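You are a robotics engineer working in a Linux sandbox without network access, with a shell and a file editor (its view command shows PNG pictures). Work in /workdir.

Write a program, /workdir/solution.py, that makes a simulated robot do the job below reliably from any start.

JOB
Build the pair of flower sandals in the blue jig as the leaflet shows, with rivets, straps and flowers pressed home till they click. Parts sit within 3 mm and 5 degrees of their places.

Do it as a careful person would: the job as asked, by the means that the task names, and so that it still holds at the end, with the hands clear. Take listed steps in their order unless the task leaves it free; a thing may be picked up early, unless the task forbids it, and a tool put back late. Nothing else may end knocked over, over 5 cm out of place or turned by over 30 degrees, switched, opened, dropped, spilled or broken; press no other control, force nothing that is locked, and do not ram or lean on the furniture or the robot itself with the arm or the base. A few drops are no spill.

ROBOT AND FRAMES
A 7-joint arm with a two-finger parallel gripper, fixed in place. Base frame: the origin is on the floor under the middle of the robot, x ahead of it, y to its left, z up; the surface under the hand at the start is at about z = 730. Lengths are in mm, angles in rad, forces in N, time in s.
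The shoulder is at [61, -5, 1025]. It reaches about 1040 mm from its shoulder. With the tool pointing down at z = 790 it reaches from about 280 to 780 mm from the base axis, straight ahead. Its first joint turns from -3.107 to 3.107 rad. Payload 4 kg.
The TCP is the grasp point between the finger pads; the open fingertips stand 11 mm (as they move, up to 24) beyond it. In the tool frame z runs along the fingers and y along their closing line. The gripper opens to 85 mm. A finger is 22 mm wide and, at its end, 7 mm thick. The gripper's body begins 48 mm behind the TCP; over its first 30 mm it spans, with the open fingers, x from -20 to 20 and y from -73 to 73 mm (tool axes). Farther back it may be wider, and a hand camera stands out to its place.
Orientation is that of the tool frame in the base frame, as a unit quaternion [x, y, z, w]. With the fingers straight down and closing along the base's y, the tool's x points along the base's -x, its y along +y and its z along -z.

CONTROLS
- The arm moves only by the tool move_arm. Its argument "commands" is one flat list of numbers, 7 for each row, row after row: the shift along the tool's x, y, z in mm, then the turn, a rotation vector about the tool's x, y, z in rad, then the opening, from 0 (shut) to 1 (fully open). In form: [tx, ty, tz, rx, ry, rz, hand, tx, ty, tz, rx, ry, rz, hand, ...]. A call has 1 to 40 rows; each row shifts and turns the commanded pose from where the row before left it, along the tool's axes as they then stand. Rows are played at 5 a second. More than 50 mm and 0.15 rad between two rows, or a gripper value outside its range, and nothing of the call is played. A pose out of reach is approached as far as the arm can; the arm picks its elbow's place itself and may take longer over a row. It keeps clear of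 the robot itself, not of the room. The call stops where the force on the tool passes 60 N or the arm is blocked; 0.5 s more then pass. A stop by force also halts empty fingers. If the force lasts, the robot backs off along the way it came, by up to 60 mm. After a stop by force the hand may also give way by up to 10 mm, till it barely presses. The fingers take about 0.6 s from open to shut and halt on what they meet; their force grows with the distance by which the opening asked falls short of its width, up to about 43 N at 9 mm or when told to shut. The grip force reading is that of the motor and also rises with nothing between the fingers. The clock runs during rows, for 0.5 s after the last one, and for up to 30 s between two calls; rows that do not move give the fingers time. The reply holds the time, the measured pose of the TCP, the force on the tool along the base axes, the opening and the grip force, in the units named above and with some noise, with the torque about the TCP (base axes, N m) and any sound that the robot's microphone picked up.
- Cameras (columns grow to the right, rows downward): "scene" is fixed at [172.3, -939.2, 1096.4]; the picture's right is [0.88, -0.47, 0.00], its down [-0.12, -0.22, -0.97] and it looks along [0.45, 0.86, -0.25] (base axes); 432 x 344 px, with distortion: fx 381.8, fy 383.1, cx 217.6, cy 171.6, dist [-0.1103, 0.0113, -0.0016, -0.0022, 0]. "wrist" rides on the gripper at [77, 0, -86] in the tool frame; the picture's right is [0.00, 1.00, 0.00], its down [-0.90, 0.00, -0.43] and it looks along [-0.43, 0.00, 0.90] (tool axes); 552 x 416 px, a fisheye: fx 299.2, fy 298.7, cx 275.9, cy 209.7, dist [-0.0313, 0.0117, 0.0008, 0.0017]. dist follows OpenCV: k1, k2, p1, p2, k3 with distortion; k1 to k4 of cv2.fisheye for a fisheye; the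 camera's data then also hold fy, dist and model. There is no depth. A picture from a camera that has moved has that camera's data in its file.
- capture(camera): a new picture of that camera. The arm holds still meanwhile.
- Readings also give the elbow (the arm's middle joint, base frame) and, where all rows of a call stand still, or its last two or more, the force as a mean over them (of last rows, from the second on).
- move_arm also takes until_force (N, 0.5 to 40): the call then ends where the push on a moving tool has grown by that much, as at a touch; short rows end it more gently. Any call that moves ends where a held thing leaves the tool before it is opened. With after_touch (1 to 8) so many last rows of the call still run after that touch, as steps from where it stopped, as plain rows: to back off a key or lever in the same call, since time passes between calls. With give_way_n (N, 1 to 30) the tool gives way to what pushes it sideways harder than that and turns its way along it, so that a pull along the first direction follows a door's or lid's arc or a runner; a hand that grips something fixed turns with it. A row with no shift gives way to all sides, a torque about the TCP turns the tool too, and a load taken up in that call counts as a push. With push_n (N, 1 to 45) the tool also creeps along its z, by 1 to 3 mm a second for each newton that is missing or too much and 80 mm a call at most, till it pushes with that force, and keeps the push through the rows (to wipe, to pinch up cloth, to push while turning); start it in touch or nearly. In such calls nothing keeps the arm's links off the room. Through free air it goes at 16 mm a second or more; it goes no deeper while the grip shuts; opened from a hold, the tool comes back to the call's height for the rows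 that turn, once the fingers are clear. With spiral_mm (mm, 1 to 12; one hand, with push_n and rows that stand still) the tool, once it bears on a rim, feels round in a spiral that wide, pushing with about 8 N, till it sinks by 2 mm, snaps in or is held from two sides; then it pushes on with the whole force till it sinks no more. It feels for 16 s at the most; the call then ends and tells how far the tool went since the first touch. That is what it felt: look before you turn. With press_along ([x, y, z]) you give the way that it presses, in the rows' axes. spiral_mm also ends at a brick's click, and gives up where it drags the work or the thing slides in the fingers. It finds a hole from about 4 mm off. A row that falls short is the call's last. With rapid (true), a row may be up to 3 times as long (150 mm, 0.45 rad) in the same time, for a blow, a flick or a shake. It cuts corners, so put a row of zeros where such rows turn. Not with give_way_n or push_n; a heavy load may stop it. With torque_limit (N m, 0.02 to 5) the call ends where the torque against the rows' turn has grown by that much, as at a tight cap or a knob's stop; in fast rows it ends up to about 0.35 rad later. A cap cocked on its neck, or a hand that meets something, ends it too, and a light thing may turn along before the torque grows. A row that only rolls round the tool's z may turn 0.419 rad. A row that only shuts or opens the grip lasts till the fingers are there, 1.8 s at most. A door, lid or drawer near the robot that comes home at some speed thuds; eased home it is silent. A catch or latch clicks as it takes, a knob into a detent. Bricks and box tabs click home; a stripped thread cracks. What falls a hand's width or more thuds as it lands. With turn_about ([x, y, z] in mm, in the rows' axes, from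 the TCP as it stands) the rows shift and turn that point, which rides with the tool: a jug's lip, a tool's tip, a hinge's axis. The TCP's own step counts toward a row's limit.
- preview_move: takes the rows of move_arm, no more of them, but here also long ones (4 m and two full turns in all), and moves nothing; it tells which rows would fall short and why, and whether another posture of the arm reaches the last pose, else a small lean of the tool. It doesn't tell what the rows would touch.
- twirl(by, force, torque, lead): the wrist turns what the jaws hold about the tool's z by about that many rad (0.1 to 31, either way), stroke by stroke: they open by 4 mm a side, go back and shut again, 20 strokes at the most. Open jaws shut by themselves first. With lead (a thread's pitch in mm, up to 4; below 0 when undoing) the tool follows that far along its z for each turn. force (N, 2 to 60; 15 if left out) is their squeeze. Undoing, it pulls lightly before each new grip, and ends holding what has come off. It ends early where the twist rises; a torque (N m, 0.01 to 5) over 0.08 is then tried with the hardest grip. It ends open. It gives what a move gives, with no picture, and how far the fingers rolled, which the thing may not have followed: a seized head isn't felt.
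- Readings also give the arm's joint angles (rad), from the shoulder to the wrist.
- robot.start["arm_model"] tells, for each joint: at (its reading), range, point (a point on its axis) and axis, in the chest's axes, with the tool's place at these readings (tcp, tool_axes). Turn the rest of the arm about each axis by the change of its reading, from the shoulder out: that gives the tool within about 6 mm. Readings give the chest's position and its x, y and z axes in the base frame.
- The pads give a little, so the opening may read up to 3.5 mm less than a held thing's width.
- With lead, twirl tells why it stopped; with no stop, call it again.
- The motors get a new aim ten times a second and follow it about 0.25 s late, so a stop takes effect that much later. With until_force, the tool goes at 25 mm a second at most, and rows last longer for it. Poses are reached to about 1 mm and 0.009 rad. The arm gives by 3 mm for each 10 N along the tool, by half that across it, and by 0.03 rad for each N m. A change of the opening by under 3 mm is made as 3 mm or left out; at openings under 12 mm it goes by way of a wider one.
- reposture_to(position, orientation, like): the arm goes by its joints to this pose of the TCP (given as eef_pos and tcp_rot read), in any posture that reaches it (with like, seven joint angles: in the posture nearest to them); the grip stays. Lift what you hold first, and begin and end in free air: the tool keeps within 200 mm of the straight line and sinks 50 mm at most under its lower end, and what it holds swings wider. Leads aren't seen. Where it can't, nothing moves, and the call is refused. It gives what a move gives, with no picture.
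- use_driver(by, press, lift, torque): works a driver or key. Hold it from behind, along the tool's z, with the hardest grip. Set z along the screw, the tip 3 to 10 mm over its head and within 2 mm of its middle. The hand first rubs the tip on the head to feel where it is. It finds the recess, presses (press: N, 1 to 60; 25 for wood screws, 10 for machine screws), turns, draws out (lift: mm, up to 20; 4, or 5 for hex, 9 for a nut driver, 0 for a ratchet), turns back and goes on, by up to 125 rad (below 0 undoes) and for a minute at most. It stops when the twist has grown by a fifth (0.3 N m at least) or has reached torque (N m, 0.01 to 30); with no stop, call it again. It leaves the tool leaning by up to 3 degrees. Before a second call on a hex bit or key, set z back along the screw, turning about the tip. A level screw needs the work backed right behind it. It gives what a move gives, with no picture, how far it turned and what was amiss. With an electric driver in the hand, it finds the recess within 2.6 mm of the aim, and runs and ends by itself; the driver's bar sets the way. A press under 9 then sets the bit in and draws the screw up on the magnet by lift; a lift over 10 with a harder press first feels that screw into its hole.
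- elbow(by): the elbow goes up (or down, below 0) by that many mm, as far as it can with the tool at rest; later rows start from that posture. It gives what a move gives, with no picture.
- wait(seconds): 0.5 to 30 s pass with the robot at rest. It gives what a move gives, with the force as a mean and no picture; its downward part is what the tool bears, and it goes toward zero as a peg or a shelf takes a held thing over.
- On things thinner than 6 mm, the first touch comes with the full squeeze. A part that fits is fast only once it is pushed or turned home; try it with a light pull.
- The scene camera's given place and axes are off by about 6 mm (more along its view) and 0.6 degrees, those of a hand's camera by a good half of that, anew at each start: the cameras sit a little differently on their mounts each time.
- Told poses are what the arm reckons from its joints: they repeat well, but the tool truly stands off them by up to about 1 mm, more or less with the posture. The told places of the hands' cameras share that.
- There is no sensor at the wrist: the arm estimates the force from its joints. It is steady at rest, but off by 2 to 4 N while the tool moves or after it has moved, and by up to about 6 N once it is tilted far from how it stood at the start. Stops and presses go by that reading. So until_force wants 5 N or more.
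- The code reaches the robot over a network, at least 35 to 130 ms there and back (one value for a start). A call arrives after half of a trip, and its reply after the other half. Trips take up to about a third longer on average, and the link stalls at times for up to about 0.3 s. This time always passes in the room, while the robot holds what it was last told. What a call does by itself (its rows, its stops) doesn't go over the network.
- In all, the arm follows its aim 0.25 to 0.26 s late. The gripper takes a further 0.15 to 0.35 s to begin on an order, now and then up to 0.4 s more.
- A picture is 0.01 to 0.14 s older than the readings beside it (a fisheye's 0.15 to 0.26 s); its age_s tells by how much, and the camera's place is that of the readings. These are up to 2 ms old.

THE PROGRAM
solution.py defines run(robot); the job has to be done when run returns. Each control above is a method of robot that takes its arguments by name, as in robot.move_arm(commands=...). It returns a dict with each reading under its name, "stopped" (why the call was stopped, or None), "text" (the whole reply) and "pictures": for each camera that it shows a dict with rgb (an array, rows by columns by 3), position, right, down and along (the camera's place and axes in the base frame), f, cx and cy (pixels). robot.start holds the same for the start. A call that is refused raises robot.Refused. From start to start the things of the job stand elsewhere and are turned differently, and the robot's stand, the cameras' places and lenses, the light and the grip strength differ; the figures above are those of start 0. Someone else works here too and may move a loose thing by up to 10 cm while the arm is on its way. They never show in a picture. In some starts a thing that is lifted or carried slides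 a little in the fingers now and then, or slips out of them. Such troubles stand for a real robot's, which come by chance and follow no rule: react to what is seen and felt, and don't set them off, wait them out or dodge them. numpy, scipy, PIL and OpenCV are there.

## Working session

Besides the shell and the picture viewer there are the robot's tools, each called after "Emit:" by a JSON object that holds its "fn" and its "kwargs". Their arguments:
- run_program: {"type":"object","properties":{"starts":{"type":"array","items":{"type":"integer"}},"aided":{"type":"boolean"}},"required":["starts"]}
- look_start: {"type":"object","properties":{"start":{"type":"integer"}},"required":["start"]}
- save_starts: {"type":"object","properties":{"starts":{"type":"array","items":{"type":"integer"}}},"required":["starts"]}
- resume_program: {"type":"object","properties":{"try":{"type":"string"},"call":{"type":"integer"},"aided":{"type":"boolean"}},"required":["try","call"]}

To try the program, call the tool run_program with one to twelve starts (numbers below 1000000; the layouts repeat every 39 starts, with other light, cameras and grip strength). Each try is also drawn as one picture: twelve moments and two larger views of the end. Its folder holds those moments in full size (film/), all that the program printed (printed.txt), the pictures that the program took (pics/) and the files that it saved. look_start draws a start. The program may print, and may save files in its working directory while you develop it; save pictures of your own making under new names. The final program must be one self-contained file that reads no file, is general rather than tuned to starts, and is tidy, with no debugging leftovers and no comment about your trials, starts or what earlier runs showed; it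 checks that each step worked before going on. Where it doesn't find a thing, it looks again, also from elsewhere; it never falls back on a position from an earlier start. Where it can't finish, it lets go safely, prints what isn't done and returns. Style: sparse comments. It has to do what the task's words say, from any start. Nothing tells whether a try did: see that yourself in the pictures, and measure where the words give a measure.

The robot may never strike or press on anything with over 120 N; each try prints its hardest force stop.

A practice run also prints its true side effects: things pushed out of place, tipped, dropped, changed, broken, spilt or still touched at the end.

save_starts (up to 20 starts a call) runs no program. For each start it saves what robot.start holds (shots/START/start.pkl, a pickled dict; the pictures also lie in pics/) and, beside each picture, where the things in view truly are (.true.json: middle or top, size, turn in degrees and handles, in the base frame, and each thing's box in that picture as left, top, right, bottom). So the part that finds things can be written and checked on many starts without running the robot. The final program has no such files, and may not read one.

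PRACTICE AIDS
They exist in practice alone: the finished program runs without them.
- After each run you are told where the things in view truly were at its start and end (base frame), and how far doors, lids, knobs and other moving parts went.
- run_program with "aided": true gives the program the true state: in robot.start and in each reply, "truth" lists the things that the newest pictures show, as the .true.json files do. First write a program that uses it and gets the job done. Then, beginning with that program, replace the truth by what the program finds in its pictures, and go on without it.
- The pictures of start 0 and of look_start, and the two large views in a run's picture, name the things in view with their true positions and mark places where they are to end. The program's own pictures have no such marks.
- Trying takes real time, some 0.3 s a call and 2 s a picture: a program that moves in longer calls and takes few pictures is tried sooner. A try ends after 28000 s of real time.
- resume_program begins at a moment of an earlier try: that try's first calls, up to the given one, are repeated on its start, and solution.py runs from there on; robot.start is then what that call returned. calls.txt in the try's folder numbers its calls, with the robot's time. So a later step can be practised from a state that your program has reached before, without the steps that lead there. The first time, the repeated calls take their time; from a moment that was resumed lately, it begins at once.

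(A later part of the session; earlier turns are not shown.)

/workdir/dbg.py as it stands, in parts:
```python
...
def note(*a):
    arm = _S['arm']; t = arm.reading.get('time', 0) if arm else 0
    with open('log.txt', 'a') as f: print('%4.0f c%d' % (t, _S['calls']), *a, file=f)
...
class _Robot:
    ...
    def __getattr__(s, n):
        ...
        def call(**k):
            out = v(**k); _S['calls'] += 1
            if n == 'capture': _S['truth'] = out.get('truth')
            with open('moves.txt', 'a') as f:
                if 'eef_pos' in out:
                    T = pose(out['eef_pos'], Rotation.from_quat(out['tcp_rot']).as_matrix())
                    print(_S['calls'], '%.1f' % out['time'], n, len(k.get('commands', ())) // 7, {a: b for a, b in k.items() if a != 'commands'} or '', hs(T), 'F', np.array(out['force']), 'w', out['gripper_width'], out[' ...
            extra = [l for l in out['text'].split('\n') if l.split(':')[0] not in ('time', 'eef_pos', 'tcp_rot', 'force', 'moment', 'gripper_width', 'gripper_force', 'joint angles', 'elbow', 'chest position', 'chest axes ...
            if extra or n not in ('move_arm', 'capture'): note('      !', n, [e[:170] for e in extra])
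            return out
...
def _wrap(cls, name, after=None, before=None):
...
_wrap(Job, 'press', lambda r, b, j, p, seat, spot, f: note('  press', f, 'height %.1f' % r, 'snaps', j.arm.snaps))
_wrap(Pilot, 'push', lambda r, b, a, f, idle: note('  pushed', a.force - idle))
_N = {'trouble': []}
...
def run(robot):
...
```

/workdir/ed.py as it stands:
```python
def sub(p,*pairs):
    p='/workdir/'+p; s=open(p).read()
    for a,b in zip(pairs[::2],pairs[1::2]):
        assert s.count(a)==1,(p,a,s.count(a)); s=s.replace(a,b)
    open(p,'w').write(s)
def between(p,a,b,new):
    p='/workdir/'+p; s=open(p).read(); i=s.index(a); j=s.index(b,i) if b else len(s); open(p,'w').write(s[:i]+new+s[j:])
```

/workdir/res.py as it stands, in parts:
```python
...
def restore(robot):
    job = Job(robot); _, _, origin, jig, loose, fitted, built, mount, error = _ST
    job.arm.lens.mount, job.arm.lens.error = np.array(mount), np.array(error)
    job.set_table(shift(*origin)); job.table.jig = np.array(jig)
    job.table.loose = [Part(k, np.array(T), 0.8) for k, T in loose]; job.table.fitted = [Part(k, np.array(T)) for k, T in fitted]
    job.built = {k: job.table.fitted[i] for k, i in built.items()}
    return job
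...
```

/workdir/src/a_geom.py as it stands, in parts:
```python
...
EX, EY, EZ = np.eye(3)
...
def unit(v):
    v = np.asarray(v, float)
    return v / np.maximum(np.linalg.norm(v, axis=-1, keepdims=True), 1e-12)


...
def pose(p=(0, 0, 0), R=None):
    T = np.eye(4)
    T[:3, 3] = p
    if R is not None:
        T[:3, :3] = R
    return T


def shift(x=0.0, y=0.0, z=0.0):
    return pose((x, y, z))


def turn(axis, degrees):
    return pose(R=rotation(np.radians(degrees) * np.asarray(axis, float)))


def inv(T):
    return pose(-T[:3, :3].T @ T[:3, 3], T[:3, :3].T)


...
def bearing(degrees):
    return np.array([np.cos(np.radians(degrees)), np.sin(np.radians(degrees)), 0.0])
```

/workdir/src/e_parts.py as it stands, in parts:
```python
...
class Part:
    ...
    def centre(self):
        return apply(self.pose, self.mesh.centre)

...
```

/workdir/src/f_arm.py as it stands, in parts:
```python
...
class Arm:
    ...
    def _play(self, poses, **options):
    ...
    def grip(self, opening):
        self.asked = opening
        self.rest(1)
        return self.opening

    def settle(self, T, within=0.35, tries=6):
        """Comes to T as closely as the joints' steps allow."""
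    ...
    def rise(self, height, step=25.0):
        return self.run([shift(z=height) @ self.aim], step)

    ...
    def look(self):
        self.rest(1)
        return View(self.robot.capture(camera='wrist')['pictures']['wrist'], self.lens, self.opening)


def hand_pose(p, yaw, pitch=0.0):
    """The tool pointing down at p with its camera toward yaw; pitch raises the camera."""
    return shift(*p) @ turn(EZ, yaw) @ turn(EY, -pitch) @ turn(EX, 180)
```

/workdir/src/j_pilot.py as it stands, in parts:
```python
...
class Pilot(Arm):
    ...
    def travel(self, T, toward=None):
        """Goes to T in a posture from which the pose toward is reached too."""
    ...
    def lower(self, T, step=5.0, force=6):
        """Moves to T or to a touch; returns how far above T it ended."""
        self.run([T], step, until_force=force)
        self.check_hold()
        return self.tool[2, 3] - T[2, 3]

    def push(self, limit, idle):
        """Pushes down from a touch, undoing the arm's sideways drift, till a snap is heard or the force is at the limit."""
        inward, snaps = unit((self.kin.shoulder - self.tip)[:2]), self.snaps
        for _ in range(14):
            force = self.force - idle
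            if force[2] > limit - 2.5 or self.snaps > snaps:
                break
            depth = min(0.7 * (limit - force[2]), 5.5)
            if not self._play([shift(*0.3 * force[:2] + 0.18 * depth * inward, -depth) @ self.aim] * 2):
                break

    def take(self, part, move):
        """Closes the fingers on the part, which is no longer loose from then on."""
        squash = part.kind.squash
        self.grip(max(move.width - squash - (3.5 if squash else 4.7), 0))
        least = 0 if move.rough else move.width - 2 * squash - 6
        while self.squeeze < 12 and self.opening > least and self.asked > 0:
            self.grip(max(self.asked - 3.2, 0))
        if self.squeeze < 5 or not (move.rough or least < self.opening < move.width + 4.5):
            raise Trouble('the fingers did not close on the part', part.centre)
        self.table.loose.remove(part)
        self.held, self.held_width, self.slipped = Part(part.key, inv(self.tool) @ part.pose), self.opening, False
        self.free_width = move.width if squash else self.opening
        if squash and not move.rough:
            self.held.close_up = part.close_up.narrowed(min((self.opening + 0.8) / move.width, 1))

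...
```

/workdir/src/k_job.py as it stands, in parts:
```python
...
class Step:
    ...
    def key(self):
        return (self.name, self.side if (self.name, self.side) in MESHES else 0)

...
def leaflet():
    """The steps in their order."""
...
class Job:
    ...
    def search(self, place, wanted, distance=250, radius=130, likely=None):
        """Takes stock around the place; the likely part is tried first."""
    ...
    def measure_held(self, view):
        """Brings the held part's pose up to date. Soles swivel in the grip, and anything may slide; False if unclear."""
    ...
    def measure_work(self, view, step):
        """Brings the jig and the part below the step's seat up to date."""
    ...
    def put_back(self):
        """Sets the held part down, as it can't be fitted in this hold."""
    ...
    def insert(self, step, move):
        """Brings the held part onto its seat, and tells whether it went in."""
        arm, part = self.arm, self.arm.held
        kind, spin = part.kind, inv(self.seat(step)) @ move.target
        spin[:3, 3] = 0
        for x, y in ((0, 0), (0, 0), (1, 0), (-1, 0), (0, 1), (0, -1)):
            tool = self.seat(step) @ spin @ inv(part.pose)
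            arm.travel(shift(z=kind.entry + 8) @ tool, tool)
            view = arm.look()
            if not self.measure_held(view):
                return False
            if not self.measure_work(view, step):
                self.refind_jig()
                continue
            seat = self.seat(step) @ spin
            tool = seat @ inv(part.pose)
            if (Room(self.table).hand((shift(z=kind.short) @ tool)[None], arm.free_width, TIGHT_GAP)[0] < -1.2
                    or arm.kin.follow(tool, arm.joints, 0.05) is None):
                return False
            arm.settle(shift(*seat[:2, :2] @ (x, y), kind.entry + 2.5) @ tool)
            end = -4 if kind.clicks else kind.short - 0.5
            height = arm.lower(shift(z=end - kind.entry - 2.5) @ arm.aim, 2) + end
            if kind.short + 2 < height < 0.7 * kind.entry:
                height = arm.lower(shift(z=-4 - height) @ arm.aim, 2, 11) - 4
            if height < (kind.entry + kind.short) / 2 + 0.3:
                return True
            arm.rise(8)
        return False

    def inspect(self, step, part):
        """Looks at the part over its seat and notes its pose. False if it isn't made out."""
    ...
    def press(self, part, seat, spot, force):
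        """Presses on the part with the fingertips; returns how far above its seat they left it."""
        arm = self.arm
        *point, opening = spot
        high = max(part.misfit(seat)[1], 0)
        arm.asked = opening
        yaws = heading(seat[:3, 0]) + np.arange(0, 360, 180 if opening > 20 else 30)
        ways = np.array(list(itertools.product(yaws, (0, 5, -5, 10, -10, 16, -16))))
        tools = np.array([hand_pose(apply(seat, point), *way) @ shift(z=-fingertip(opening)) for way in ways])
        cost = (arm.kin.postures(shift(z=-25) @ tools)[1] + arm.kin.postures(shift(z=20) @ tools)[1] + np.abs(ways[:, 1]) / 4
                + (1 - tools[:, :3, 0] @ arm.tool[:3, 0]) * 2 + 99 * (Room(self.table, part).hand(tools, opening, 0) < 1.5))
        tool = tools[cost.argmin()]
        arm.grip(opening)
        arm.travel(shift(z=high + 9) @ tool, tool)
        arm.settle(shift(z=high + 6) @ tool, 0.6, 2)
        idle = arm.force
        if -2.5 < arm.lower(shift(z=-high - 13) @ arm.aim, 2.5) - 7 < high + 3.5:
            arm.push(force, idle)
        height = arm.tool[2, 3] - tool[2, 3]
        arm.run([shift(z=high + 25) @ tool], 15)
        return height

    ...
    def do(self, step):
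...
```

```bash
cd /workdir && cat runs/019_start6/log.txt; python3 - <<'E'
import cv2,numpy as np
ims=[cv2.imread('/workdir/runs/019_start6/v%03d.jpg'%k)[120:416,110:440] for k in range(1,9)]
cv2.imwrite('/tmp/m.png',np.vstack([np.hstack(ims[:4]),np.hstack(ims[4:])]))
E
```

```text
 564 c2 [594.2 166.8 812.5] yaw 54 pitch -5 | [594.2 166.3 812.5] yaw 54 pitch -5 [ 1.7  1.3 -1.9] 37.5
 566 c5 [595.8 158.3 823.1] yaw 46 pitch -5 | [596.1 158.  823.4] yaw 46 pitch -5 [-0.2  0.4 -1.2] 37.5
 568 c8 [597.9 149.8 843.9] yaw 38 pitch -4 | [597.1 149.5 844.3] yaw 38 pitch -4 [-1.8  0.9 -0.9] 37.5
 569 c11 [600.5 141.  847.1] yaw 30 pitch -3 | [600.4 141.2 847.8] yaw 30 pitch -3 [-1.4  0.9 -0.9] 37.5
 571 c14 [603.5 132.2 844. ] yaw 22 pitch -3 | [603.3 132.7 844.1] yaw 22 pitch -2 [-0.2  1.3  0.3] 37.5
 572 c17 [606.3 124.6 826.5] yaw 15 pitch -2 | [608.6 124.8 834.1] yaw 15 pitch -1 [-1.8  0.2 11.7] 37.5
 574 c20 [609.4 116.9 844.7] yaw 9 pitch -1 | [609.5 117.1 844.1] yaw 9 pitch -1 [-0.8  0.2 -1.4] 37.5
 576 c23 [612.8 108.9 844.7] yaw 2 pitch -0 | [612.9 108.4 844.2] yaw 2 pitch -0 [-0.4 -0.4  1.5] 37.5
 576 c26       ! move_arm ['heard: pop']
 577 c26 [614.9 104.1 823.6] yaw -2 pitch 0 | [618.6 103.6 834.8] yaw -2 pitch 1 [-0.5 -0.4 15.1] 38.1
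 577 c27       ! move_arm ['heard: snap']
 579 c29 [614.9 104.1 823.6] yaw -2 pitch 0 | [617.8 103.3 831.7] yaw -2 pitch 1 [-0.7 -0.7 10.8] 38.4
 580 c32 [614.9 104.1 815.3] yaw -2 pitch 0 | [618.7 101.  828.3] yaw -2 pitch 1 [-1.9 -3.8 18.2] 38.9
 584 c37  TROUBLE the part left the fingers [556.  50. 860.]
```

View /tmp/m.png

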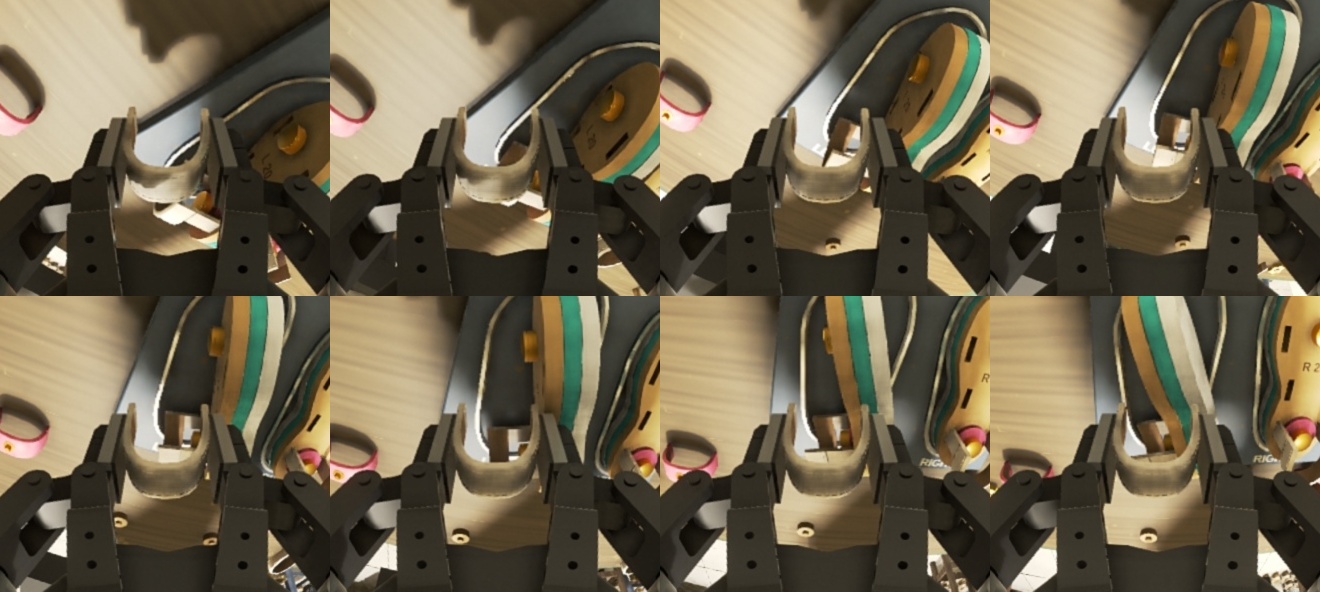

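```bash
cd /workdir && python3 - <<'E'
import cv2,numpy as np
ims=[cv2.resize(cv2.imread('/workdir/runs/017_start6/v%03d.jpg'%k),None,fx=.8,fy=.8) for k in (72,73,75,76,77,78)]
cv2.imwrite('/tmp/m.png',np.vstack([np.hstack(ims[:3]),np.hstack(ims[3:])]))
E
sed -n 170,190p runs/017_start6/log.txt | cut -c1-200
```

```text
 445 c374   lower f6 left 6.0 STOP F[-2.8  0.8  1.2] xy[ 0.8 -0.2] w37.5
 448 c378   work v67 0.76/0.62 [0.1 0.  0.1] [ 0.2 -0.4 -0. ] 0.73/0.79 [ 0.  -0.2  0.2] [-0.  -0.   0.3]
 448 c378   seated True 0.77/0.89 [0.4 1.7 0.3 0.2] TRUE [ 0.5 -0.3 -0.6] yaw -1 tilt 0/0
 453 c383   settle [-0.3 -0.2 -0.2] [-0.2  0.2  0. ]
 454 c384   lower f6 left 9.9 STOP F[-0.3  0.8  0.3] xy[-0.6 -0.4] w28.8
 461 c390       ! move_arm ['stopped in row 2: the held thing left the tool; the commanded pose is now the measured one']
 462 c390   pushed [-2.1 -1.7  5.2]
 463 c391   press 47 height -21.5 snaps 0
 465 c394   work v68 0.77/0.63 [0.2 0.3 0.6] [ 0.3 -0.3  0. ] 0.76/0.77 [-0.5  0.2  0.2] [-0.  -0.  -1.8]
 465 c394   seated True 0.76/0.88 [0.5 1.7 0.4 0.3] TRUE [-0.2 -0.4 -0.8] yaw 0 tilt 0/0
 470 c398   settle [0.4 0.3 0.3] [-0.2  0.5  0.4]
 472 c399   lower f6 left 8.4 STOP F[ 0.3  0.  -0.2] xy[1.  0.8] w0.0
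 479 c408       ! move_arm ['heard: snap']
 480 c408   pushed [ 1.1  8.1 10.7]
 482 c409   press 52 height -40.3 snaps 1
 484 c412   work v69 0.76/0.66 [ 0.1 -0.1  0.6] [ 0.3 -0.3  0. ] 0.30/0.79 [-0.3 -0.1  0.1] [0.  0.  0.1]
 484 c412   seated False 0.25/0.86 [0.5 1.7 0.4 0.3] TRUE [-10.3  -6.2 -15. ] yaw -129 tilt 98/0
 484 c412 == STEP right heel strap q [ 0.3  0.7  0.2  1.5 -0.1  1.  -0.2] wall 945
 484 c412  pick ('heel strap', 0) final [ 476.7 -233.   764.7] yaw 23 pitch 40 w39 g8 -> [586.4   7.8 801.9] yaw 0 pitch -10
 493 c418   refit v71 ('heel strap', 0) 0.70 [ 497.7 -224.4  742.6] y22.6 t50.0 moved [-0.5 -0.4  0.2] [ 0.2 -0.2 -0.1] 
 496 c420   lower f8 left -0.6  F[0.8 2.1 2. ] xy[0.1 0. ] w54.3
```

View /tmp/m.png

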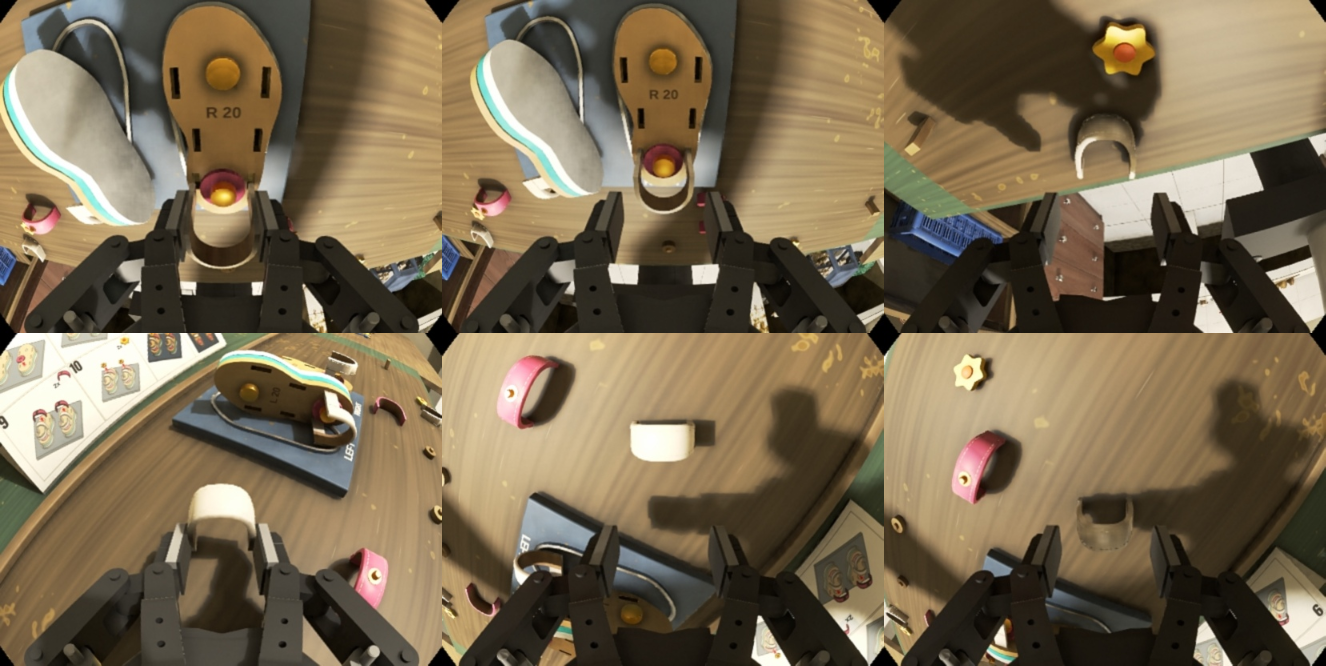

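```bash
cd /workdir && for s in 0 1 2 4 5 6 7 14; do echo "--- $s"; awk '/== STEP/{st=$5" "$6" "($7=="strap"?"s":"")} /pushed/{p=$0; sub(/.*pushed/,"",p); c=$2} /  settle/{c0=$2} /  press /{sub(/c/,"",c); sub(/c/,"",c0); printf "%s%s n%d h%s s%s; ", st, p, c-c0-1, $6, $8}' runs/017_start$s/log.txt | sed 's/left /L/g; s/right /R/g; s/  */ /g'; echo; done
```

```text
--- 0
Lrivet [-2.4 0.9 14.4] n2 h-0.5 s1; Rrivet [-2.5 0.2 21.3] n3 h-0.2 s1; Lrivet [-3.7 0. 28.6] n5 h-0.6 s1; Rrivet [-3.4 1.2 27.7] n5 h-0.3 s1; Lheel s [-1.3 -0.5 28.5] n5 h-3.3 s1; Rheel s [-2.5 0.7 30. ] n5 h-1.5 s1; Linstep s [-0.4 -0.2 32.7] n5 h-0.8 s1; Rinstep s [-0.7 0.2 32.4] n5 h-0.4 s1; Ltoe s [-0.2 -0.6 17.6] n3 h-0.6 s1; Rtoe s [ 0.9 -0.5 26.1] n5 h-3.5 s1; Lflower [-2. 0.1 17.6] n3 h-0.1 s1; Rflower [-1.9 0. 29.2] n5 h0.0 s1; 
--- 1
Lrivet [-3.1 -0.8 18.2] n2 h-0.4 s1; Rrivet [-2.5 0. 19.9] n2 h-0.3 s1; Lrivet [-2.9 -1. 22. ] n3 h0.2 s1; Rrivet [-3.1 -0.4 32.8] n4 h-0.8 s1; Lheel s [-0.4 -3.7 26.9] n4 h-3.1 s1; Rheel s [-2.2 -0.5 26.4] n3 h0.6 s1; Linstep s [-3. -0.5 16.5] n2 h0.0 s1; Rinstep s [-1.8 -1.1 26.8] n3 h-0.3 s1; Ltoe s [-1.5 -1.4 22.1] n3 h-0.3 s1; Rtoe s [-2. -0.1 31.4] n4 h-0.8 s1; Lflower [-1.8 -0.8 23.4] n3 h0.4 s1; Rflower [-1.8 -0.8 23.4] n-24 h-7.3 s0; Rflower [-1.8 -0.8 23.4] n-32 h-7.8 s0; Rflower [-1.8 -0.8 23.4] n-40 h-7.8 s0; 
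--- 2
Lrivet [-2.1 -1.6 17.7] n2 h-0.3 s1; Rrivet [-1.6 0.1 15.8] n2 h-0.0 s1; Lrivet [-2.8 -0.8 23.5] n3 h-0.4 s1; Rrivet [-2.2 -0.3 22.9] n3 h-0.3 s1; Lheel s [-3. -1. 26.8] n3 h0.2 s1; Rheel s [-3.2 -0.7 25.7] n3 h0.0 s1; Linstep s [-4.3 -1.1 34.6] n4 h-0.8 s1; Rinstep s [-2.9 -0.1 33.3] n4 h-0.3 s1; Ltoe s [-1.2 -1.3 24. ] n3 h-0.9 s1; Rtoe s [-1.5 -0.3 30. ] n4 h-1.9 s1; Lflower [-1.8 -1.3 16.6] n2 h0.5 s1; Rflower [-1.7 0. 14.8] n2 h0.1 s1; 
--- 4
Lmidsole [-0.5 0.2 10.6] n3 h-2.9 s0; Lrivet [-2.7 -0.8 19.9] n3 h-0.2 s1; Rrivet [-2.5 -0.6 21.8] n3 h-0.3 s1; Lrivet [-2. -0.9 23.3] n4 h-0.2 s1; Rrivet [-1.4 0.1 19. ] n3 h-0.1 s1; Lheel s [-1. -0.5 13.6] n2 h0.9 s1; Rheel s [-2.5 0.1 33.2] n5 h-2.4 s1; Linstep s [ 0. 0. 33.5] n5 h-0.3 s1; Rinstep s [-2.4 -0.2 35.5] n5 h-0.5 s1; Ltoe s [-1.9 -0.7 24.1] n4 h-0.4 s1; Rtoe s [-2.2 -0.6 24.8] n4 h-0.7 s1; Lflower [ 0.4 0.1 17.2] n3 h0.4 s1; Rflower [-2. -0.9 32.1] n5 h-0.1 s1; 
--- 5
Lrivet [-0.7 1.4 16.8] n2 h-0.6 s1; Rrivet [-2.6 -1.8 33.8] n4 h-0.4 s1; Lrivet [-0.9 -1.1 15.4] n2 h-0.3 s1; Rrivet [-1.9 -1.7 15.4] n2 h-0.0 s1; Lheel s [-2.6 0.8 12.9] n2 h0.7 s1; Rheel s [-2.7 -1.7 16.3] n2 h0.9 s1; Linstep s [-2.5 -0.9 28.9] n4 h-0.4 s1; Rinstep s [-3.7 -0.1 30. ] n4 h-0.2 s1; Ltoe s [-2. 0.8 19.4] n3 h-0.9 s1; Rtoe s [-0.7 -1.2 18.3] n3 h-0.6 s1; Lflower [-1.9 0.3 26.7] n4 h-0.6 s1; Rflower [-1.8 -0.8 21. ] n3 h0.2 s1; 
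--- 6
Lrivet [-1.5 -1.2 16.6] n2 h-0.2 s1; Rrivet [-2.6 1.1 15.3] n2 h-0.0 s1; Lrivet [-3.9 -0.1 26.9] n4 h-0.4 s1; Rrivet [ 0.6 0.6 15.7] n2 h0.1 s1; Lheel s [-2.1 -1.7 5.2] n6 h-21.5 s0; Lheel s [ 1.1 8.1 10.7] n9 h-40.3 s1; Rheel s [-2.4 -0.2 29.8] n4 h-0.0 s1; 
--- 7
Lrivet [-2.5 0. 19.6] n3 h-0.3 s1; Rrivet [-0.6 1.2 12.7] n2 h-0.3 s1; Lrivet [-4.1 -0.7 26.5] n4 h-0.2 s1; Rrivet [-1. -0.9 22.8] n4 h-0.4 s1; Lheel s [-2.2 -0.8 30.3] n5 h-2.2 s1; Rheel s [-0.3 0.7 23.8] n4 h-2.2 s1; Linstep s [-3.6 0.2 26.6] n4 h-0.7 s1; Rinstep s [-1.5 0.6 32.7] n5 h-0.3 s1; Ltoe s [-2. -1.7 15.9] n3 h-0.6 s1; Rtoe s [-2.9 -0.8 20.6] n3 h-0.3 s1; Lflower [ 0.7 1. 17.7] n3 h0.6 s1; Rflower [-1.7 0.4 13.1] n2 h0.1 s1; 
--- 14
Lrivet [-2.5 0.2 20.5] n3 h-0.9 s1; Rrivet [-3.7 0.9 30.4] n4 h-0.4 s1; Lrivet [-2.4 -1.1 19.9] n3 h-0.5 s1; Rrivet [-2.9 0.1 25. ] n4 h-0.0 s1; Lheel s [-0.7 1.4 24.3] n4 h-2.6 s1; Rheel s [-2.5 0.6 27.5] n4 h0.4 s1; Linstep s [-1.7 -1. 20.1] n3 h-0.3 s1; Rinstep s [-1.8 0. 20.8] n3 h-0.0 s1; Ltoe s [-1.1 0.4 18.8] n3 h-0.6 s1; Rtoe s [-1.1 0. 33.7] n6 h-3.6 s1; Lflower [-2.2 -0.8 18.4] n3 h0.1 s1; Rflower [-1.5 -0.9 20.1] n3 h0.1 s1; 
```

```bash
cd /workdir
python3 - <<'E'
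import re,collections
H=collections.defaultdict(list); B=collections.defaultdict(list)
for s in (0,1,2,4,5,6,7,14):
    L=open(f'/workdir/runs/017_start{s}/log.txt').read().split('\n'); st=None; mode=None
    for i,l in enumerate(L):
        m=re.search(r'== STEP (\w+) (\w+)',l)
        if m: st=m.group(2)
        if ' held v' in l: mode='ins'
        if 'seated' in l or ' pick ' in l or 'PUT BACK' in l: mode=None
        m=re.search(r'work v\d+ (\S+) \[.*?\] \[.*?\] (\S+)/(\S+) ',l)
        if m and not (s==6 and i>180): B[st].append(float(m.group(2)))
        m=re.search(r'lower f(\d+) left (\S+)',l)
        if m and mode=='ins' and ('settle' in L[i-1] or m.group(1)=='11') and not (s==6 and i>200):
            H[st].append('%s%.1f'%('*' if m.group(1)=='11' else '',float(m.group(2))-(4 if st not in('outsole','midsole','footbed','cushion') or m.group(1)=='11' else 0)))
for k in H: print(k,' '.join(H[k]))
for k in B: print(k,sorted(B[k])[:8])
E
```

```text
outsole -0.2 0.5 -0.3 -0.1 -0.0 0.0 -0.0 -0.5 -1.1 0.4 -0.4 0.1 -0.5 -0.0 0.2 0.1
midsole -0.3 -1.2 6.8 *0.3 -0.2 16.1 -1.4 0.9 19.0 15.7 *6.6 -0.2 0.5 17.8 -0.8 15.6 *5.5 -0.2 17.7 -0.8 -0.1 15.7 *-1.3 -0.0
footbed 0.4 -0.1 0.4 0.6 0.4 0.4 0.7 0.5 -0.6 0.7 0.4 -0.3 0.0 0.1 -0.1 1.1
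cushion 0.8 0.9 4.3 *-0.2 4.2 *0.2 4.6 3.3 *0.4 4.7 4.1 *0.9 0.0 3.3 *-0.2 1.2 0.1 1.3 4.3 0.6 0.5 0.2 0.4 1.1
rivet 1.7 0.6 2.1 1.7 1.2 1.3 1.8 2.1 3.6 1.3 3.2 3.1 3.0 1.2 3.1 1.0 2.8 0.8 0.7 0.7 2.3 1.6 0.7 2.1 2.1 1.6 0.3 1.8 2.2 0.4 2.3 2.3 1.0 2.0 2.3 1.0
heel 1.6 1.8 1.5 1.8 2.1 2.3 1.7 1.6 1.5 1.2 2.0 1.6 1.5 1.5 1.0 1.5
instep 2.2 2.1 2.0 1.3 2.4 2.5 1.6 1.4 1.5 2.3 1.7 0.3 2.0 2.1
toe 1.5 1.9 1.9 2.5 2.0 1.8 2.1 1.9 1.5 1.8 1.3 1.0 1.5 1.1
flower 1.3 1.9 1.9 3.0 2.1 3.3 3.2 3.5 3.6 4.0 3.8 3.8 3.9 1.4 3.7 3.9 1.1 2.2 3.5 3.3 3.4 3.4 3.6 1.3 1.8 2.7 1.1 1.8 3.9 4.0 1.5
midsole [0.0, 0.0, 0.0, 0.0, 0.0, 0.0, 0.0, 0.0]
footbed [0.0, 0.0, 0.0, 0.0, 0.0, 0.0, 0.0, 0.0]
cushion [0.67, 0.7, 0.71, 0.72, 0.72, 0.72, 0.73, 0.73]
rivet [0.48, 0.48, 0.49, 0.5, 0.5, 0.52, 0.54, 0.54]
heel [0.62, 0.63, 0.64, 0.64, 0.65, 0.67, 0.68, 0.68]
instep [0.54, 0.55, 0.57, 0.58, 0.58, 0.58, 0.59, 0.6]
toe [0.42, 0.44, 0.46, 0.47, 0.49, 0.49, 0.49, 0.5]
flower [0.55, 0.55, 0.55, 0.55, 0.55, 0.56, 0.56, 0.56]
```

```bash
cd /workdir && for s in 0 2 4 5 7 14; do echo "--- $s"; awk '/== STEP/{on=($6=="flower")} on && /held|work|settle|lower|seated|STEP|PUT/' runs/017_start$s/log.txt | sed 's/^ *[0-9]* c[0-9]* *//; s/TRUE.*yaw.*tilt/T/; s/STEP//; s/ q \[.*//; s/work \(v[0-9]*\) [^]]*\][^]]*\]/\1/; s/F\[[^]]*\] //; s/\] \[.*\]$/]/; s/lower f6 left/LOW/; s/  */ /g' | tr '\n' ';' | sed 's/;==/\n==/g; s/;held/\n   held/g' | cut -c1-260; echo; done
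```

```text
--- 0
== left flower;pick ('flower', 0) final [473.7 131.9 764.2] yaw 124 pitch 3 w25 g8 -> [748.6 48. 828.4] yaw -1 pitch 0;refit v131 ('flower', 0) 0.76 [473.3 131.1 738.7] y4.7 t1.5 moved [ 0.9 -1.7 0.5] [-3. -3.7 0.4] T 0/1;LOW -0.7 xy[-0.3 0.5] w40.4
   held v132 True 0.70 [-0.4 0.3 -0.1] [0.1 0.1 0.1] T 2/0;v132 0.56/0.60 [ 0. -0.1 -0. ];settle [-0.3 0.1 -0.2];LOW 5.3 STOP xy[-0.3 0.2] w24.8;v133 0.59/0.71 [0.4 0.1 0.1];seated True 0.72/1.00 [0.1 1.7 0.3 0.1] T 0/0;settle [ 0.2 -0. -0.3];LOW 8.7 STOP xy[1
== right flower;pick ('flower', 0) final [ 514. -396.1 765.1] yaw -142 pitch 4 w25 g8 -> [746.4 -41.7 829.4] yaw -0 pitch 0;refit v135 ('flower', 0) 0.75 [ 513.8 -397.3 738.4] y38.1 t0.0 moved [0.6 0.7 0.2] [ 4.1 -1.7 -0.2] T 0/0;LOW 0.4 xy[0.6 0.4] w40.8
   held v136 True 0.69 [-0.3 -0.4 -0.1] [ 0. -0.1 -0.1] ;v136 0.58/0.66 [ 0.1 -0.1 0.1];settle [-0. -0.2 0. ];LOW 5.9 STOP xy[ 0.1 -0.1] w24.8;v137 0.65/0.71 [0.5 0. 0. ];seated True 0.70/1.00 [0.3 2.1 0.4 0.1] ;settle [ 0. -0.1 0.1];LOW 9.0 STOP xy[0.5 0.1] w

--- 2
== left flower;pick ('flower', 0) stage [ 304. -106.2 762.2] yaw 170 pitch 11 w25 g8 -> [ 503.3 -171.2 762. ] yaw 30 pitch 60;refit v112 ('flower', 0) 0.79 [ 314.2 -103.9 736.7] y58.2 t52.3 moved [ 0.3 -1.8 -1. ] [-1.9 -2. 2.7] T 53/52;LOW -1.7 xy[-0.5 0.1] w4
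   held v113 True 0.74 [-0.1 -0.8 -0.1] [0.5 0.4 1. ] T 0/2;lower f8 left 6.9 STOP xy[-0.4 0.7] w24.8;pick ('flower', 0) final [ 514.4 -163.8 764.7] yaw -30 pitch -0 w25 g8 -> [599. 51.2 828.5] yaw -1 pitch 0;refit v115 ('flower', 0) 0.81 [ 515.6 -162.6 738.3]
   held v116 True 0.75 [-0.7 -0.4 -0.3] [ 0.5 -0.3 -0.1] T 1/1;v116 0.61/0.63 [0.2 0.1 0.1];settle [-0.3 -0. 0.3];LOW 6.1 STOP xy[-0.3 0.1] w24.8;v117 0.65/0.71 [0.3 0.1 0.1];seated True 0.73/1.00 [0.3 2.4 0.8 0.4] T 0/1;settle [ 0.1 -0.4 -0.5];LOW 9.0 STOP xy
== right flower;pick ('flower', 0) final [ 402.1 -247.1 763.8] yaw -56 pitch -3 w25 g8 -> [599.4 -40. 827.8] yaw -0 pitch 0;refit v119 ('flower', 0) 0.71 [ 401.5 -247.7 737. ] y2.5 t0.0 moved [ 0.1 -1.9 -0.9] [-2.9 -1.6 -1.7] ;LOW -0.1 xy[ 0.6 -0.2] w40.4
   held v120 True 0.70 [-1. -0.7 -0.5] [ 0.2 -0.9 -0.2] ;v120 0.55/0.62 [ 0.4 -0.1 -0.1];settle [ 0. -0.1 -0.5];LOW 7.3 STOP xy[ 0.6 -0. ] w24.8
   held v121 True 0.69 [ 0. 0. -0.2] [-0. -0.5 -0.2] ;v121 0.55/0.59 [ 0.1 -0.1 0. ];settle [-0.2 -0.4 -0.4];LOW 7.2 STOP xy[-0.1 -0.5] w24.8
   held v122 True 0.70 [ 0.1 -0. -0.1] [ 0.1 -0. 0.2] ;v122 0.57/0.58 [ 0.1 -0. 0. ];settle [0.3 0.1 0.1];LOW 7.5 STOP xy[ 0.4 -0.1] w24.8
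   held v123 True 0.72 [ 0.1 -0. -0.1] [ 0.1 -0. 0.2] ;v123 0.56/0.59 [ 0.1 -0. -0. ];settle [-0.2 -0.3 -0.1];LOW 7.6 STOP xy[0.1 0. ] w24.8
   held v124 True 0.71 [ 0.1 -0. -0.1] [-0. -0.1 -0.2] ;v124 0.55/0.59 [ 0.2 0.1 -0. ];settle [0.3 0.3 0.2];LOW 8.0 STOP xy[ 0.1 -0.4] w24.8
   held v125 True 0.72 [ 0.1 0. -0.1] [0. 0.1 0.1] ;v125 0.56/0.59 [-0. 0. 0.];settle [ 0.3 0.2 -0.2];LOW 7.8 STOP xy[ 0.6 -0.2] w24.8;PUT BACK;LOW 7.2 STOP xy[-0.6 0.5] w24.8;pick ('flower', 0) final [ 584.2 -164. 764.7] yaw -121 pitch -0 w25 g8 -> [601.1 -40
   held v128 True 0.68 [ 0.1 -0.3 -0.1] [-0.2 0.1 -0.6] ;v128 0.58/0.58 [-0.7 0. 0.4];settle [-0.2 0.3 0.1];LOW 7.8 STOP xy[-0.1 -0.4] w24.8
   held v129 True 0.67 [ 0.1 0. -0. ] [-0.1 0.2 -0. ] ;v129 0.58/0.60 [-0.2 0.1 0.3];settle [0.2 0.3 0. ];LOW 7.9 STOP xy[0.6 0.2] w24.8
   held v130 True 0.65 [ 0. -0. -0.1] [-0.1 0. -0.3] ;v130 0.59/0.60 [-0.1 0.1 0.2];settle [-0. 0.1 -0.6];LOW 5.4 STOP xy[ 0.1 -0.2] w24.8;v131 0.63/0.72 [-0. -0.1 0.2];seated True 0.70/1.00 [0.4 1.3 0.4 1.1] ;settle [ 0. 0.4 -0.1];LOW 8.6 STOP xy[0.3 0.3] w0.

--- 4
== left flower;pick ('flower', 0) final [436.5 258.2 764.7] yaw 154 pitch 5 w25 g8 -> [699.1 201.1 829.2] yaw 1 pitch 0;refit v127 ('flower', 0) 0.84 [435. 257.9 738.5] y32.8 t0.0 moved [ 1.1 -0.5 0.6] [-0.5 -5.3 -1.3] T 0/0;LOW 0.7 xy[-0.7 -0.3] w40.8
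   held v128 True 0.79 [-0.1 -0.1 -0. ] [-0. -0.1 -0.3] T 1/0;v128 0.60/0.61 [-0.2 -0.4 0.2];settle [ 0.3 -0.2 -0.4];LOW 7.7 STOP xy[0.5 0.2] w24.8
   held v129 True 0.78 [ 0. -0. -0.] [-0. 0.1 -0. ] T 1/0;v129 0.57/0.62 [0. 0.1 0.1];settle [ 0. 0.4 -0.2];LOW 7.9 STOP xy[0.4 0.6] w24.8
   held v130 True 0.78 [ 0. -0. -0.] [ 0. 0.1 -0. ] T 1/0;v130 0.58/0.62 [-0. -0.1 0. ];settle [ 0.1 0.3 -0.4];LOW 5.1 STOP xy[ 0.3 -0. ] w24.8;v131 0.70/0.71 [-0. -0.5 0.1];seated True 0.85/1.00 [0.2 2.3 0.7 0.6] T 0/1;settle [ 0.2 0.2 -0.2];LOW 8.9 STOP xy[0
== right flower;pick ('flower', 0) final [422.8 192.2 764.2] yaw 2 pitch -4 w25 g8 -> [699.1 110.6 829.3] yaw -1 pitch 0;refit v133 ('flower', 0) 0.78 [420.9 191.4 739. ] y2.5 t3.4 moved [-0. -1.1 1.6] [-0.9 -0.6 0.4] T 0/3;LOW -0.3 xy[-0.5 0.7] w40.4
   held v134 True 0.76 [ 0.5 -0.2 0.2] [-0.1 1.7 -0.5] ;v134 0.61/0.63 [ 0. -0.2 0.1];settle [-0.5 -0.7 -0.1];LOW 6.2 STOP xy[ 0.1 -0.4] w24.8;v135 0.74/0.71 [0.2 0.1 0.1];seated True 0.88/1.00 [0.3 2.3 0.5 0.4] ;settle [ 0.1 -0.1 0.2];LOW 9.0 STOP xy[0.5 0. ]

--- 5
== left flower;pick ('flower', 0) final [396.3 325.6 763.9] yaw 127 pitch 2 w25 g8 -> [649.4 150.1 828.3] yaw 0 pitch 0;refit v95 ('flower', 0) 0.79 [396.1 324.8 738.1] y7.0 t0.0 moved [ 0.7 -1.2 0.1] [-1. -1.8 -0.1] T 0/0;LOW 0.0 xy[-0.2 -0.6] w40.8
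   held v96 True 0.63 [-0.2 -0.4 -0.1] [-0.1 0.1 0.6] T 0/0;v96 0.58/0.61 [ 0.2 -0. 0.1];settle [-0.1 -0.2 -0.6];LOW 7.5 STOP xy[ 0.2 -0.1] w24.7
   held v97 True 0.62 [ 0. -0. -0.1] [-0. 0.2 -0.1] T 0/0;v97 0.58/0.61 [0.2 0.1 0.1];settle [-0.1 0.3 -0.4];LOW 7.3 STOP xy[0.2 0.2] w24.7
   held v98 True 0.62 [ 0. 0. -0.1] [ 0. -0.1 0. ] T 0/0;v98 0.60/0.61 [0.1 0. 0.2];settle [ 0.1 -0.2 -0. ];LOW 7.4 STOP xy[ 0.5 -0.3] w24.7
   held v99 True 0.62 [ 0.1 -0. -0.1] [ 0.1 0.1 -0.1] T 1/0;v99 0.57/0.61 [0. 0.1 0.1];settle [-0.1 -0.2 0.1];LOW 7.4 STOP xy[-0. 0.] w24.7
   held v100 True 0.63 [ 0. -0. -0.1] [-0. 0. 0.] T 1/0;v100 0.58/0.61 [ 0.1 -0. 0.1];settle [ 0.1 -0.2 -0.1];LOW 7.6 STOP xy[ 0.6 -0.1] w24.7
   held v101 True 0.64 [ 0. 0. -0.1] [0.1 0. 0. ] T 0/0;v101 0.55/0.62 [-0.1 0. 0. ];settle [ 0.1 -0. 0.3];LOW 5.3 STOP xy[ 0. -0.1] w24.7;v102 0.58/0.72 [0. 0.1 0.2];seated True 0.69/1.00 [0.3 1.4 0.6 0.2] T 0/1;settle [-0.5 0. 0.5];LOW 8.4 STOP xy[-0.4 -0.1]
== right flower;pick ('flower', 0) final [ 386.3 -230.3 764.3] yaw -11 pitch -4 w25 g8 -> [647.6 60.3 828.7] yaw -1 pitch 0;refit v104 ('flower', 0) 0.78 [ 385. -230.8 738.7] y-10.7 t0.0 moved [ 0.3 -1. 0.3] [-1. -3.5 0.2] ;LOW 0.2 xy[ 0.1 -0.7] w40.3
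   held v105 True 0.67 [ 0.1 0.3 -0. ] [0. 0.3 1. ] ;v105 0.57/0.63 [0.1 0.1 0.2];settle [0.3 0.2 0.5];LOW 5.8 STOP xy[0.5 0.1] w24.7;v106 0.66/0.71 [ 0.9 -0.2 -0. ];seated True 0.76/1.00 [0.2 1.9 0.3 0.9] ;settle [-0.1 0. -0.5];LOW 8.9 STOP xy[ 0.1 -0.1] w0.0

--- 7
== left flower;pick ('flower', 0) final [423.4 189. 763.7] yaw 42 pitch -3 w25 g8 -> [699.3 250.2 828. ] yaw 1 pitch 0;refit v121 ('flower', 0) 0.81 [423. 187.6 739.3] y41.6 t2.2 moved [ 1. -1. 1.5] [-0.7 -1.4 -0.4] T 0/2;LOW -0.9 xy[-0. -0.8] w40.3
   held v122 True 0.62 [0.7 0.3 0.2] [-0.3 1. 0.9] T 2/1;v122 0.61/0.61 [-0.1 0.3 0.1];settle [-0.2 -0. -0.6];LOW 6.7 STOP xy[-0. 0.1] w24.8;v123 0.65/0.72 [-0.3 -0.6 0.2];seated True 0.68/1.00 [0.3 1.6 0.6 0.8] T 0/1;settle [-0.6 0.1 -0.1];LOW 9.2 STOP xy[0.6
== right flower;pick ('flower', 0) final [451.4 -58.4 763.5] yaw -64 pitch -3 w25 g8 -> [697.2 160.3 827.8] yaw -1 pitch 0;refit v125 ('flower', 0) 0.81 [450.6 -57.9 737.8] y-5.8 t0.0 moved [-0.5 -0.6 0.2] [-2.5 -0.8 -1.4] ;LOW 0.1 xy[-0.5 0.1] w41.0
   held v126 True 0.68 [-0.1 -0.1 -0.1] [-0.3 0. 0.5] ;v126 0.58/0.60 [0.1 0.2 0.1];settle [-0.2 -0.8 0.1];LOW 5.1 STOP xy[-0. 0.] w24.8;v127 0.64/0.71 [ 0. -0. 0.2];seated True 0.80/1.00 [0.1 1.9 0.3 0.5] ;settle [-0.1 -0.2 0.5];LOW 9.0 STOP xy[-0.2 -0.1] w0.

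--- 14
== left flower;pick ('flower', 0) final [446. -1.2 764.7] yaw 1 pitch -3 w25 g8 -> [697.3 49.7 829.3] yaw 1 pitch 0;refit v138 ('flower', 0) 0.81 [445. -0.8 739. ] y0.3 t0.0 moved [ 0.3 -0.3 1.3] [-1.5 -2.9 -0.6] T 0/0;LOW 1.1 xy[-0.4 0.1] w40.4
   held v139 True 0.70 [0.1 0.2 0. ] [0.1 0.2 0.1] ;v139 0.60/0.62 [0.2 0.1 0.1];settle [ 0.2 0.2 -0.5];LOW 5.8 STOP xy[0.6 0.4] w24.8;v140 0.66/0.70 [ 0.2 -0.1 0.1];seated True 0.76/1.00 [0.2 1.9 0.3 0. ] ;settle [ 0.5 -0.5 -0.7];LOW 8.6 STOP xy[0.4 0.2] w0.0
== right flower;pick ('flower', 0) final [493.8 260.7 764.1] yaw 170 pitch 1 w25 g8 -> [698.3 -41.9 828.7] yaw -0 pitch 0;refit v142 ('flower', 0) 0.82 [493.7 260.9 738.4] y-9.4 t0.0 moved [0.6 0.4 0.2] [ 0.5 -1.6 0.9] T 0/0;LOW -0.7 xy[0.1 0.3] w40.4
   held v143 True 0.69 [-0.1 0.7 0. ] [ 0.3 -0.3 0.4] T 0/0;v143 0.58/0.61 [ 0.5 -0. -0. ];settle [ 0.3 -0.2 -0.2];LOW 7.9 STOP xy[ 0.1 -0.3] w24.8
   held v144 True 0.69 [-0. 0. 0.] [ 0.3 -0.2 0.2] T 1/0;v144 0.60/0.59 [ 0.2 -0.2 -0. ];settle [ 0.1 -0.4 -0.3];LOW 8.0 STOP xy[ 0.4 -0.4] w24.8
   held v145 True 0.68 [ 0. -0. 0.] [0.2 0.1 0.2] T 1/0;v145 0.57/0.60 [0.2 0.2 0. ];settle [-0. 0.3 -0.3];LOW 5.5 STOP xy[0.4 0.4] w24.8;v146 0.68/0.71 [-0.6 -0. 0.3];seated True 0.77/1.00 [0.7 2.1 0.3 0.3] T 0/0;settle [-0.5 -0.4 0.2];LOW 9.2 STOP xy[ 0.4 -0
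```

```bash
cd /workdir && cp -r src src_v2 && python3 - <<'E'
from ed import *
between('src/j_pilot.py',"    def push(self, limit, idle):","    def take(",'''    def push(self, limit, idle, floor):
        """Pushes down from a touch, undoing the arm's sideways drift, till a snap is heard, the force is at the limit
        or the TCP is at the floor; then eases off."""
        inward, snaps = unit((self.kin.shoulder - self.tip)[:2]), self.snaps
        for _ in range(14):
            force = self.force - idle
            if force[2] > limit - 2.5 or self.snaps > snaps or self.tool[2, 3] < floor:
                break
            depth = min(0.7 * (limit - force[2]), 5.5)
            if not self._play([shift(*0.3 * force[:2] + 0.18 * depth * inward, -depth) @ self.aim] * 2):
                break
        lowest = self.tool[2, 3]
        self.run([pose(self.tool[:3, 3] - 1.5 * EZ, self.aim[:3, :3])], 15)
        return lowest

''')
sub('src/k_job.py','''            if height < (kind.entry + kind.short) / 2 + 0.3:
                return True
''','''            if height < (kind.entry + kind.short) / 2 + 0.3:
                if kind.clicks:
                    arm.grip(max(arm.opening - 12, 0))
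                    arm.push(47, idle, tool[2, 3] - 3)
                return True
''','''            end = -4 if kind.clicks''','''            idle = arm.force
            end = -4 if kind.clicks''','''        if -2.5 < arm.lower(shift(z=-high - 13) @ arm.aim, 2.5) - 7 < high + 3.5:
            arm.push(force, idle)
        height = arm.tool[2, 3] - tool[2, 3]
''','''        height = arm.lower(shift(z=-high - 13) @ arm.aim, 2.5) - 7
        if -2.5 < height < high + 3.5:
            height = arm.push(force, idle, tool[2, 3] - 3.5) - tool[2, 3]
''')
sub('dbg.py',"""_wrap(Pilot, 'push', lambda r, b, a, f, idle: note('  pushed', a.force - idle))""","""_wrap(Pilot, 'push', lambda r, b, a, f, idle, floor: note('  pushed', _S['most'], 'over floor %.1f' % (r - floor), 'then', a.force - idle, 'snaps', a.snaps, 'w', a.opening, a.squeeze), lambda *a: _S.update(most=np.zeros(3)))""",
"""            if n == 'capture'""","""            if 'force' in out and out['force'][2] > _S.get('most', [0, 0, 99])[2]: _S['most'] = np.array(out['force'])
            if n == 'capture'""")
E
cat > xp.py <<'E'
def custom(robot):
    job = restore(robot); arm, t = job.arm, job.table
    p = [p for p in t.loose if p.key[0] == 'instep strap' and p.centre[1] > 300][0]; t.loose.remove(p)
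    P = shift(599.1, 238, 739) @ turn(EZ, 120)
    arm.held = Part(p.key, inv(arm.tool) @ shift(z=14) @ P); arm.held_width = arm.free_width = arm.opening; arm.asked = 32.9
    arm.rise(100)
    for p in t.fitted:
        if p.centre[1] > 60: p.pose = shift(y=15, z=10) @ p.pose
    arm.travel(hand_pose((600, -20, 890), 0))
    job.put_back()
    steps = leaflet()
    job.do(steps[15]); job.do(steps[17])
    insert = Job.insert
    def trial(job, step, move):
        part = arm.held; kind, spin = part.kind, inv(job.seat(step)) @ move.target; spin[:3, 3] = 0
        for k, (x, y) in enumerate([(1.2, 0), (-1.2, 0), (0, 1.2), (0, -1.2), (1.5, 1.5), (-1.5, -1.5)] * 2):
            tool = job.seat(step) @ spin @ inv(part.pose)
            arm.travel(shift(z=kind.entry + 8) @ tool, tool)
            view = arm.look(); job.measure_held(view); job.measure_work(view, step)
            seat = job.seat(step) @ spin; tool = seat @ inv(part.pose)
            arm.settle(shift(x, y, kind.entry + 2.5) @ tool)
            arm.lower(shift(z=-4 - kind.entry - 2.5) @ arm.aim, 2)
            note('TRIAL', k, x, y, (arm.tool - tool)[:3, 3])
            if k < 6:
                arm._play([arm.aim], push_n=9, spiral_mm=3)
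            else:
                base = pose(arm.tool[:3, 3] - 3.5 * EZ, arm.aim[:3, :3])
                arm.run([base] + [shift(*(1.5 + 1.5 * i / 12) * bearing(60 * i)) @ base for i in range(13)] + [base])
            note('   AFTER', (arm.tool - tool)[:3, 3], arm.force, arm.opening, 'snaps', arm.snaps)
            arm.rise(12)
        return insert(job, step, move)
    Job.insert = trial
    job.do(steps[19])
E
python3 build.py dbg.py res.py xp.py
```

```text
(no output)
```

Emit:
{"fn": "resume_program", "kwargs": {"try": "017_start6", "call": 470}}

```text
start 6: the program ran to its end; ended at 937 s after 250 calls; force stops 0; side effects: none; picture: runs/020_start6/film.png
truly, at the start (base frame, mm): left outsole middle [635.0, 225.0, 755.0], turned -90.0 degrees; left midsole middle [635.0, 325.0, 743.0], turned -90.0 degrees; left footbed middle [597.0, 490.0, 743.0], turned -14.0 degrees; heel cushion middle [420.0, 110.0, 749.0], turned -90.0 degrees; right outsole middle [635.0, -115.0, 755.0], turned -90.0 degrees; right midsole middle [635.0, -215.0, 743.0], turned -90.0 degrees; right footbed middle [623.0, -387.0, 743.0], turned 60.0 degrees; heel cushion middle [420.0, 0.0, 749.0], turned -90.0 degrees; sole rivet middle [471.0, -10.0, 743.0], turned -120.0 degrees; sole rivet middle [427.0, 70.0, 743.0], turned -115.0 degrees; toe strap middle [505.0, 225.0, 758.0], turned -90.0 degrees; flower button middle [466.0, 283.0, 745.0], turned 155.0 degrees; instep strap middle [408.0, 316.0, 747.0], turned 68.0 degrees; heel strap middle [489.0, 409.0, 759.0], turned 158.0 degrees; sole rivet middle [489.0, 149.0, 743.0], turned -69.0 degrees; sole rivet middle [473.0, -152.0, 743.0], turned 3.0 degrees
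truly, at the end (base frame, mm): left outsole middle [615.0, 96.0, 783.0], turned 143.0 degrees; left midsole middle [617.0, 93.0, 783.0], turned 138.0 degrees; left footbed middle [614.0, 100.0, 782.0], turned 147.0 degrees; right outsole middle [622.0, 8.0, 769.0], turned -90.0 degrees; right midsole middle [622.0, 9.0, 765.0], turned -90.0 degrees; right footbed middle [622.0, 9.0, 773.0], turned -90.0 degrees; heel cushion middle [582.0, 9.0, 779.0], turned -92.0 degrees; sole rivet middle [581.0, 8.0, 785.0], turned -148.0 degrees; toe strap middle [505.0, 225.0, 758.0], turned -90.0 degrees; flower button middle [466.0, 283.0, 745.0], turned 155.0 degrees; instep strap middle [616.0, 7.0, 792.0], turned -90.0 degrees; heel strap middle [564.0, 99.0, 776.0], turned 147.0 degrees; toe strap middle [650.0, 10.0, 788.0], turned -90.0 degrees; flower button middle [650.0, 10.0, 809.0], turned 31.0 degrees; instep strap middle [392.0, -134.0, 747.0], turned -100.0 degrees; heel strap middle [575.0, 9.0, 789.0], turned -90.0 degrees
fitted 17 t 937 wall 1338 []
```

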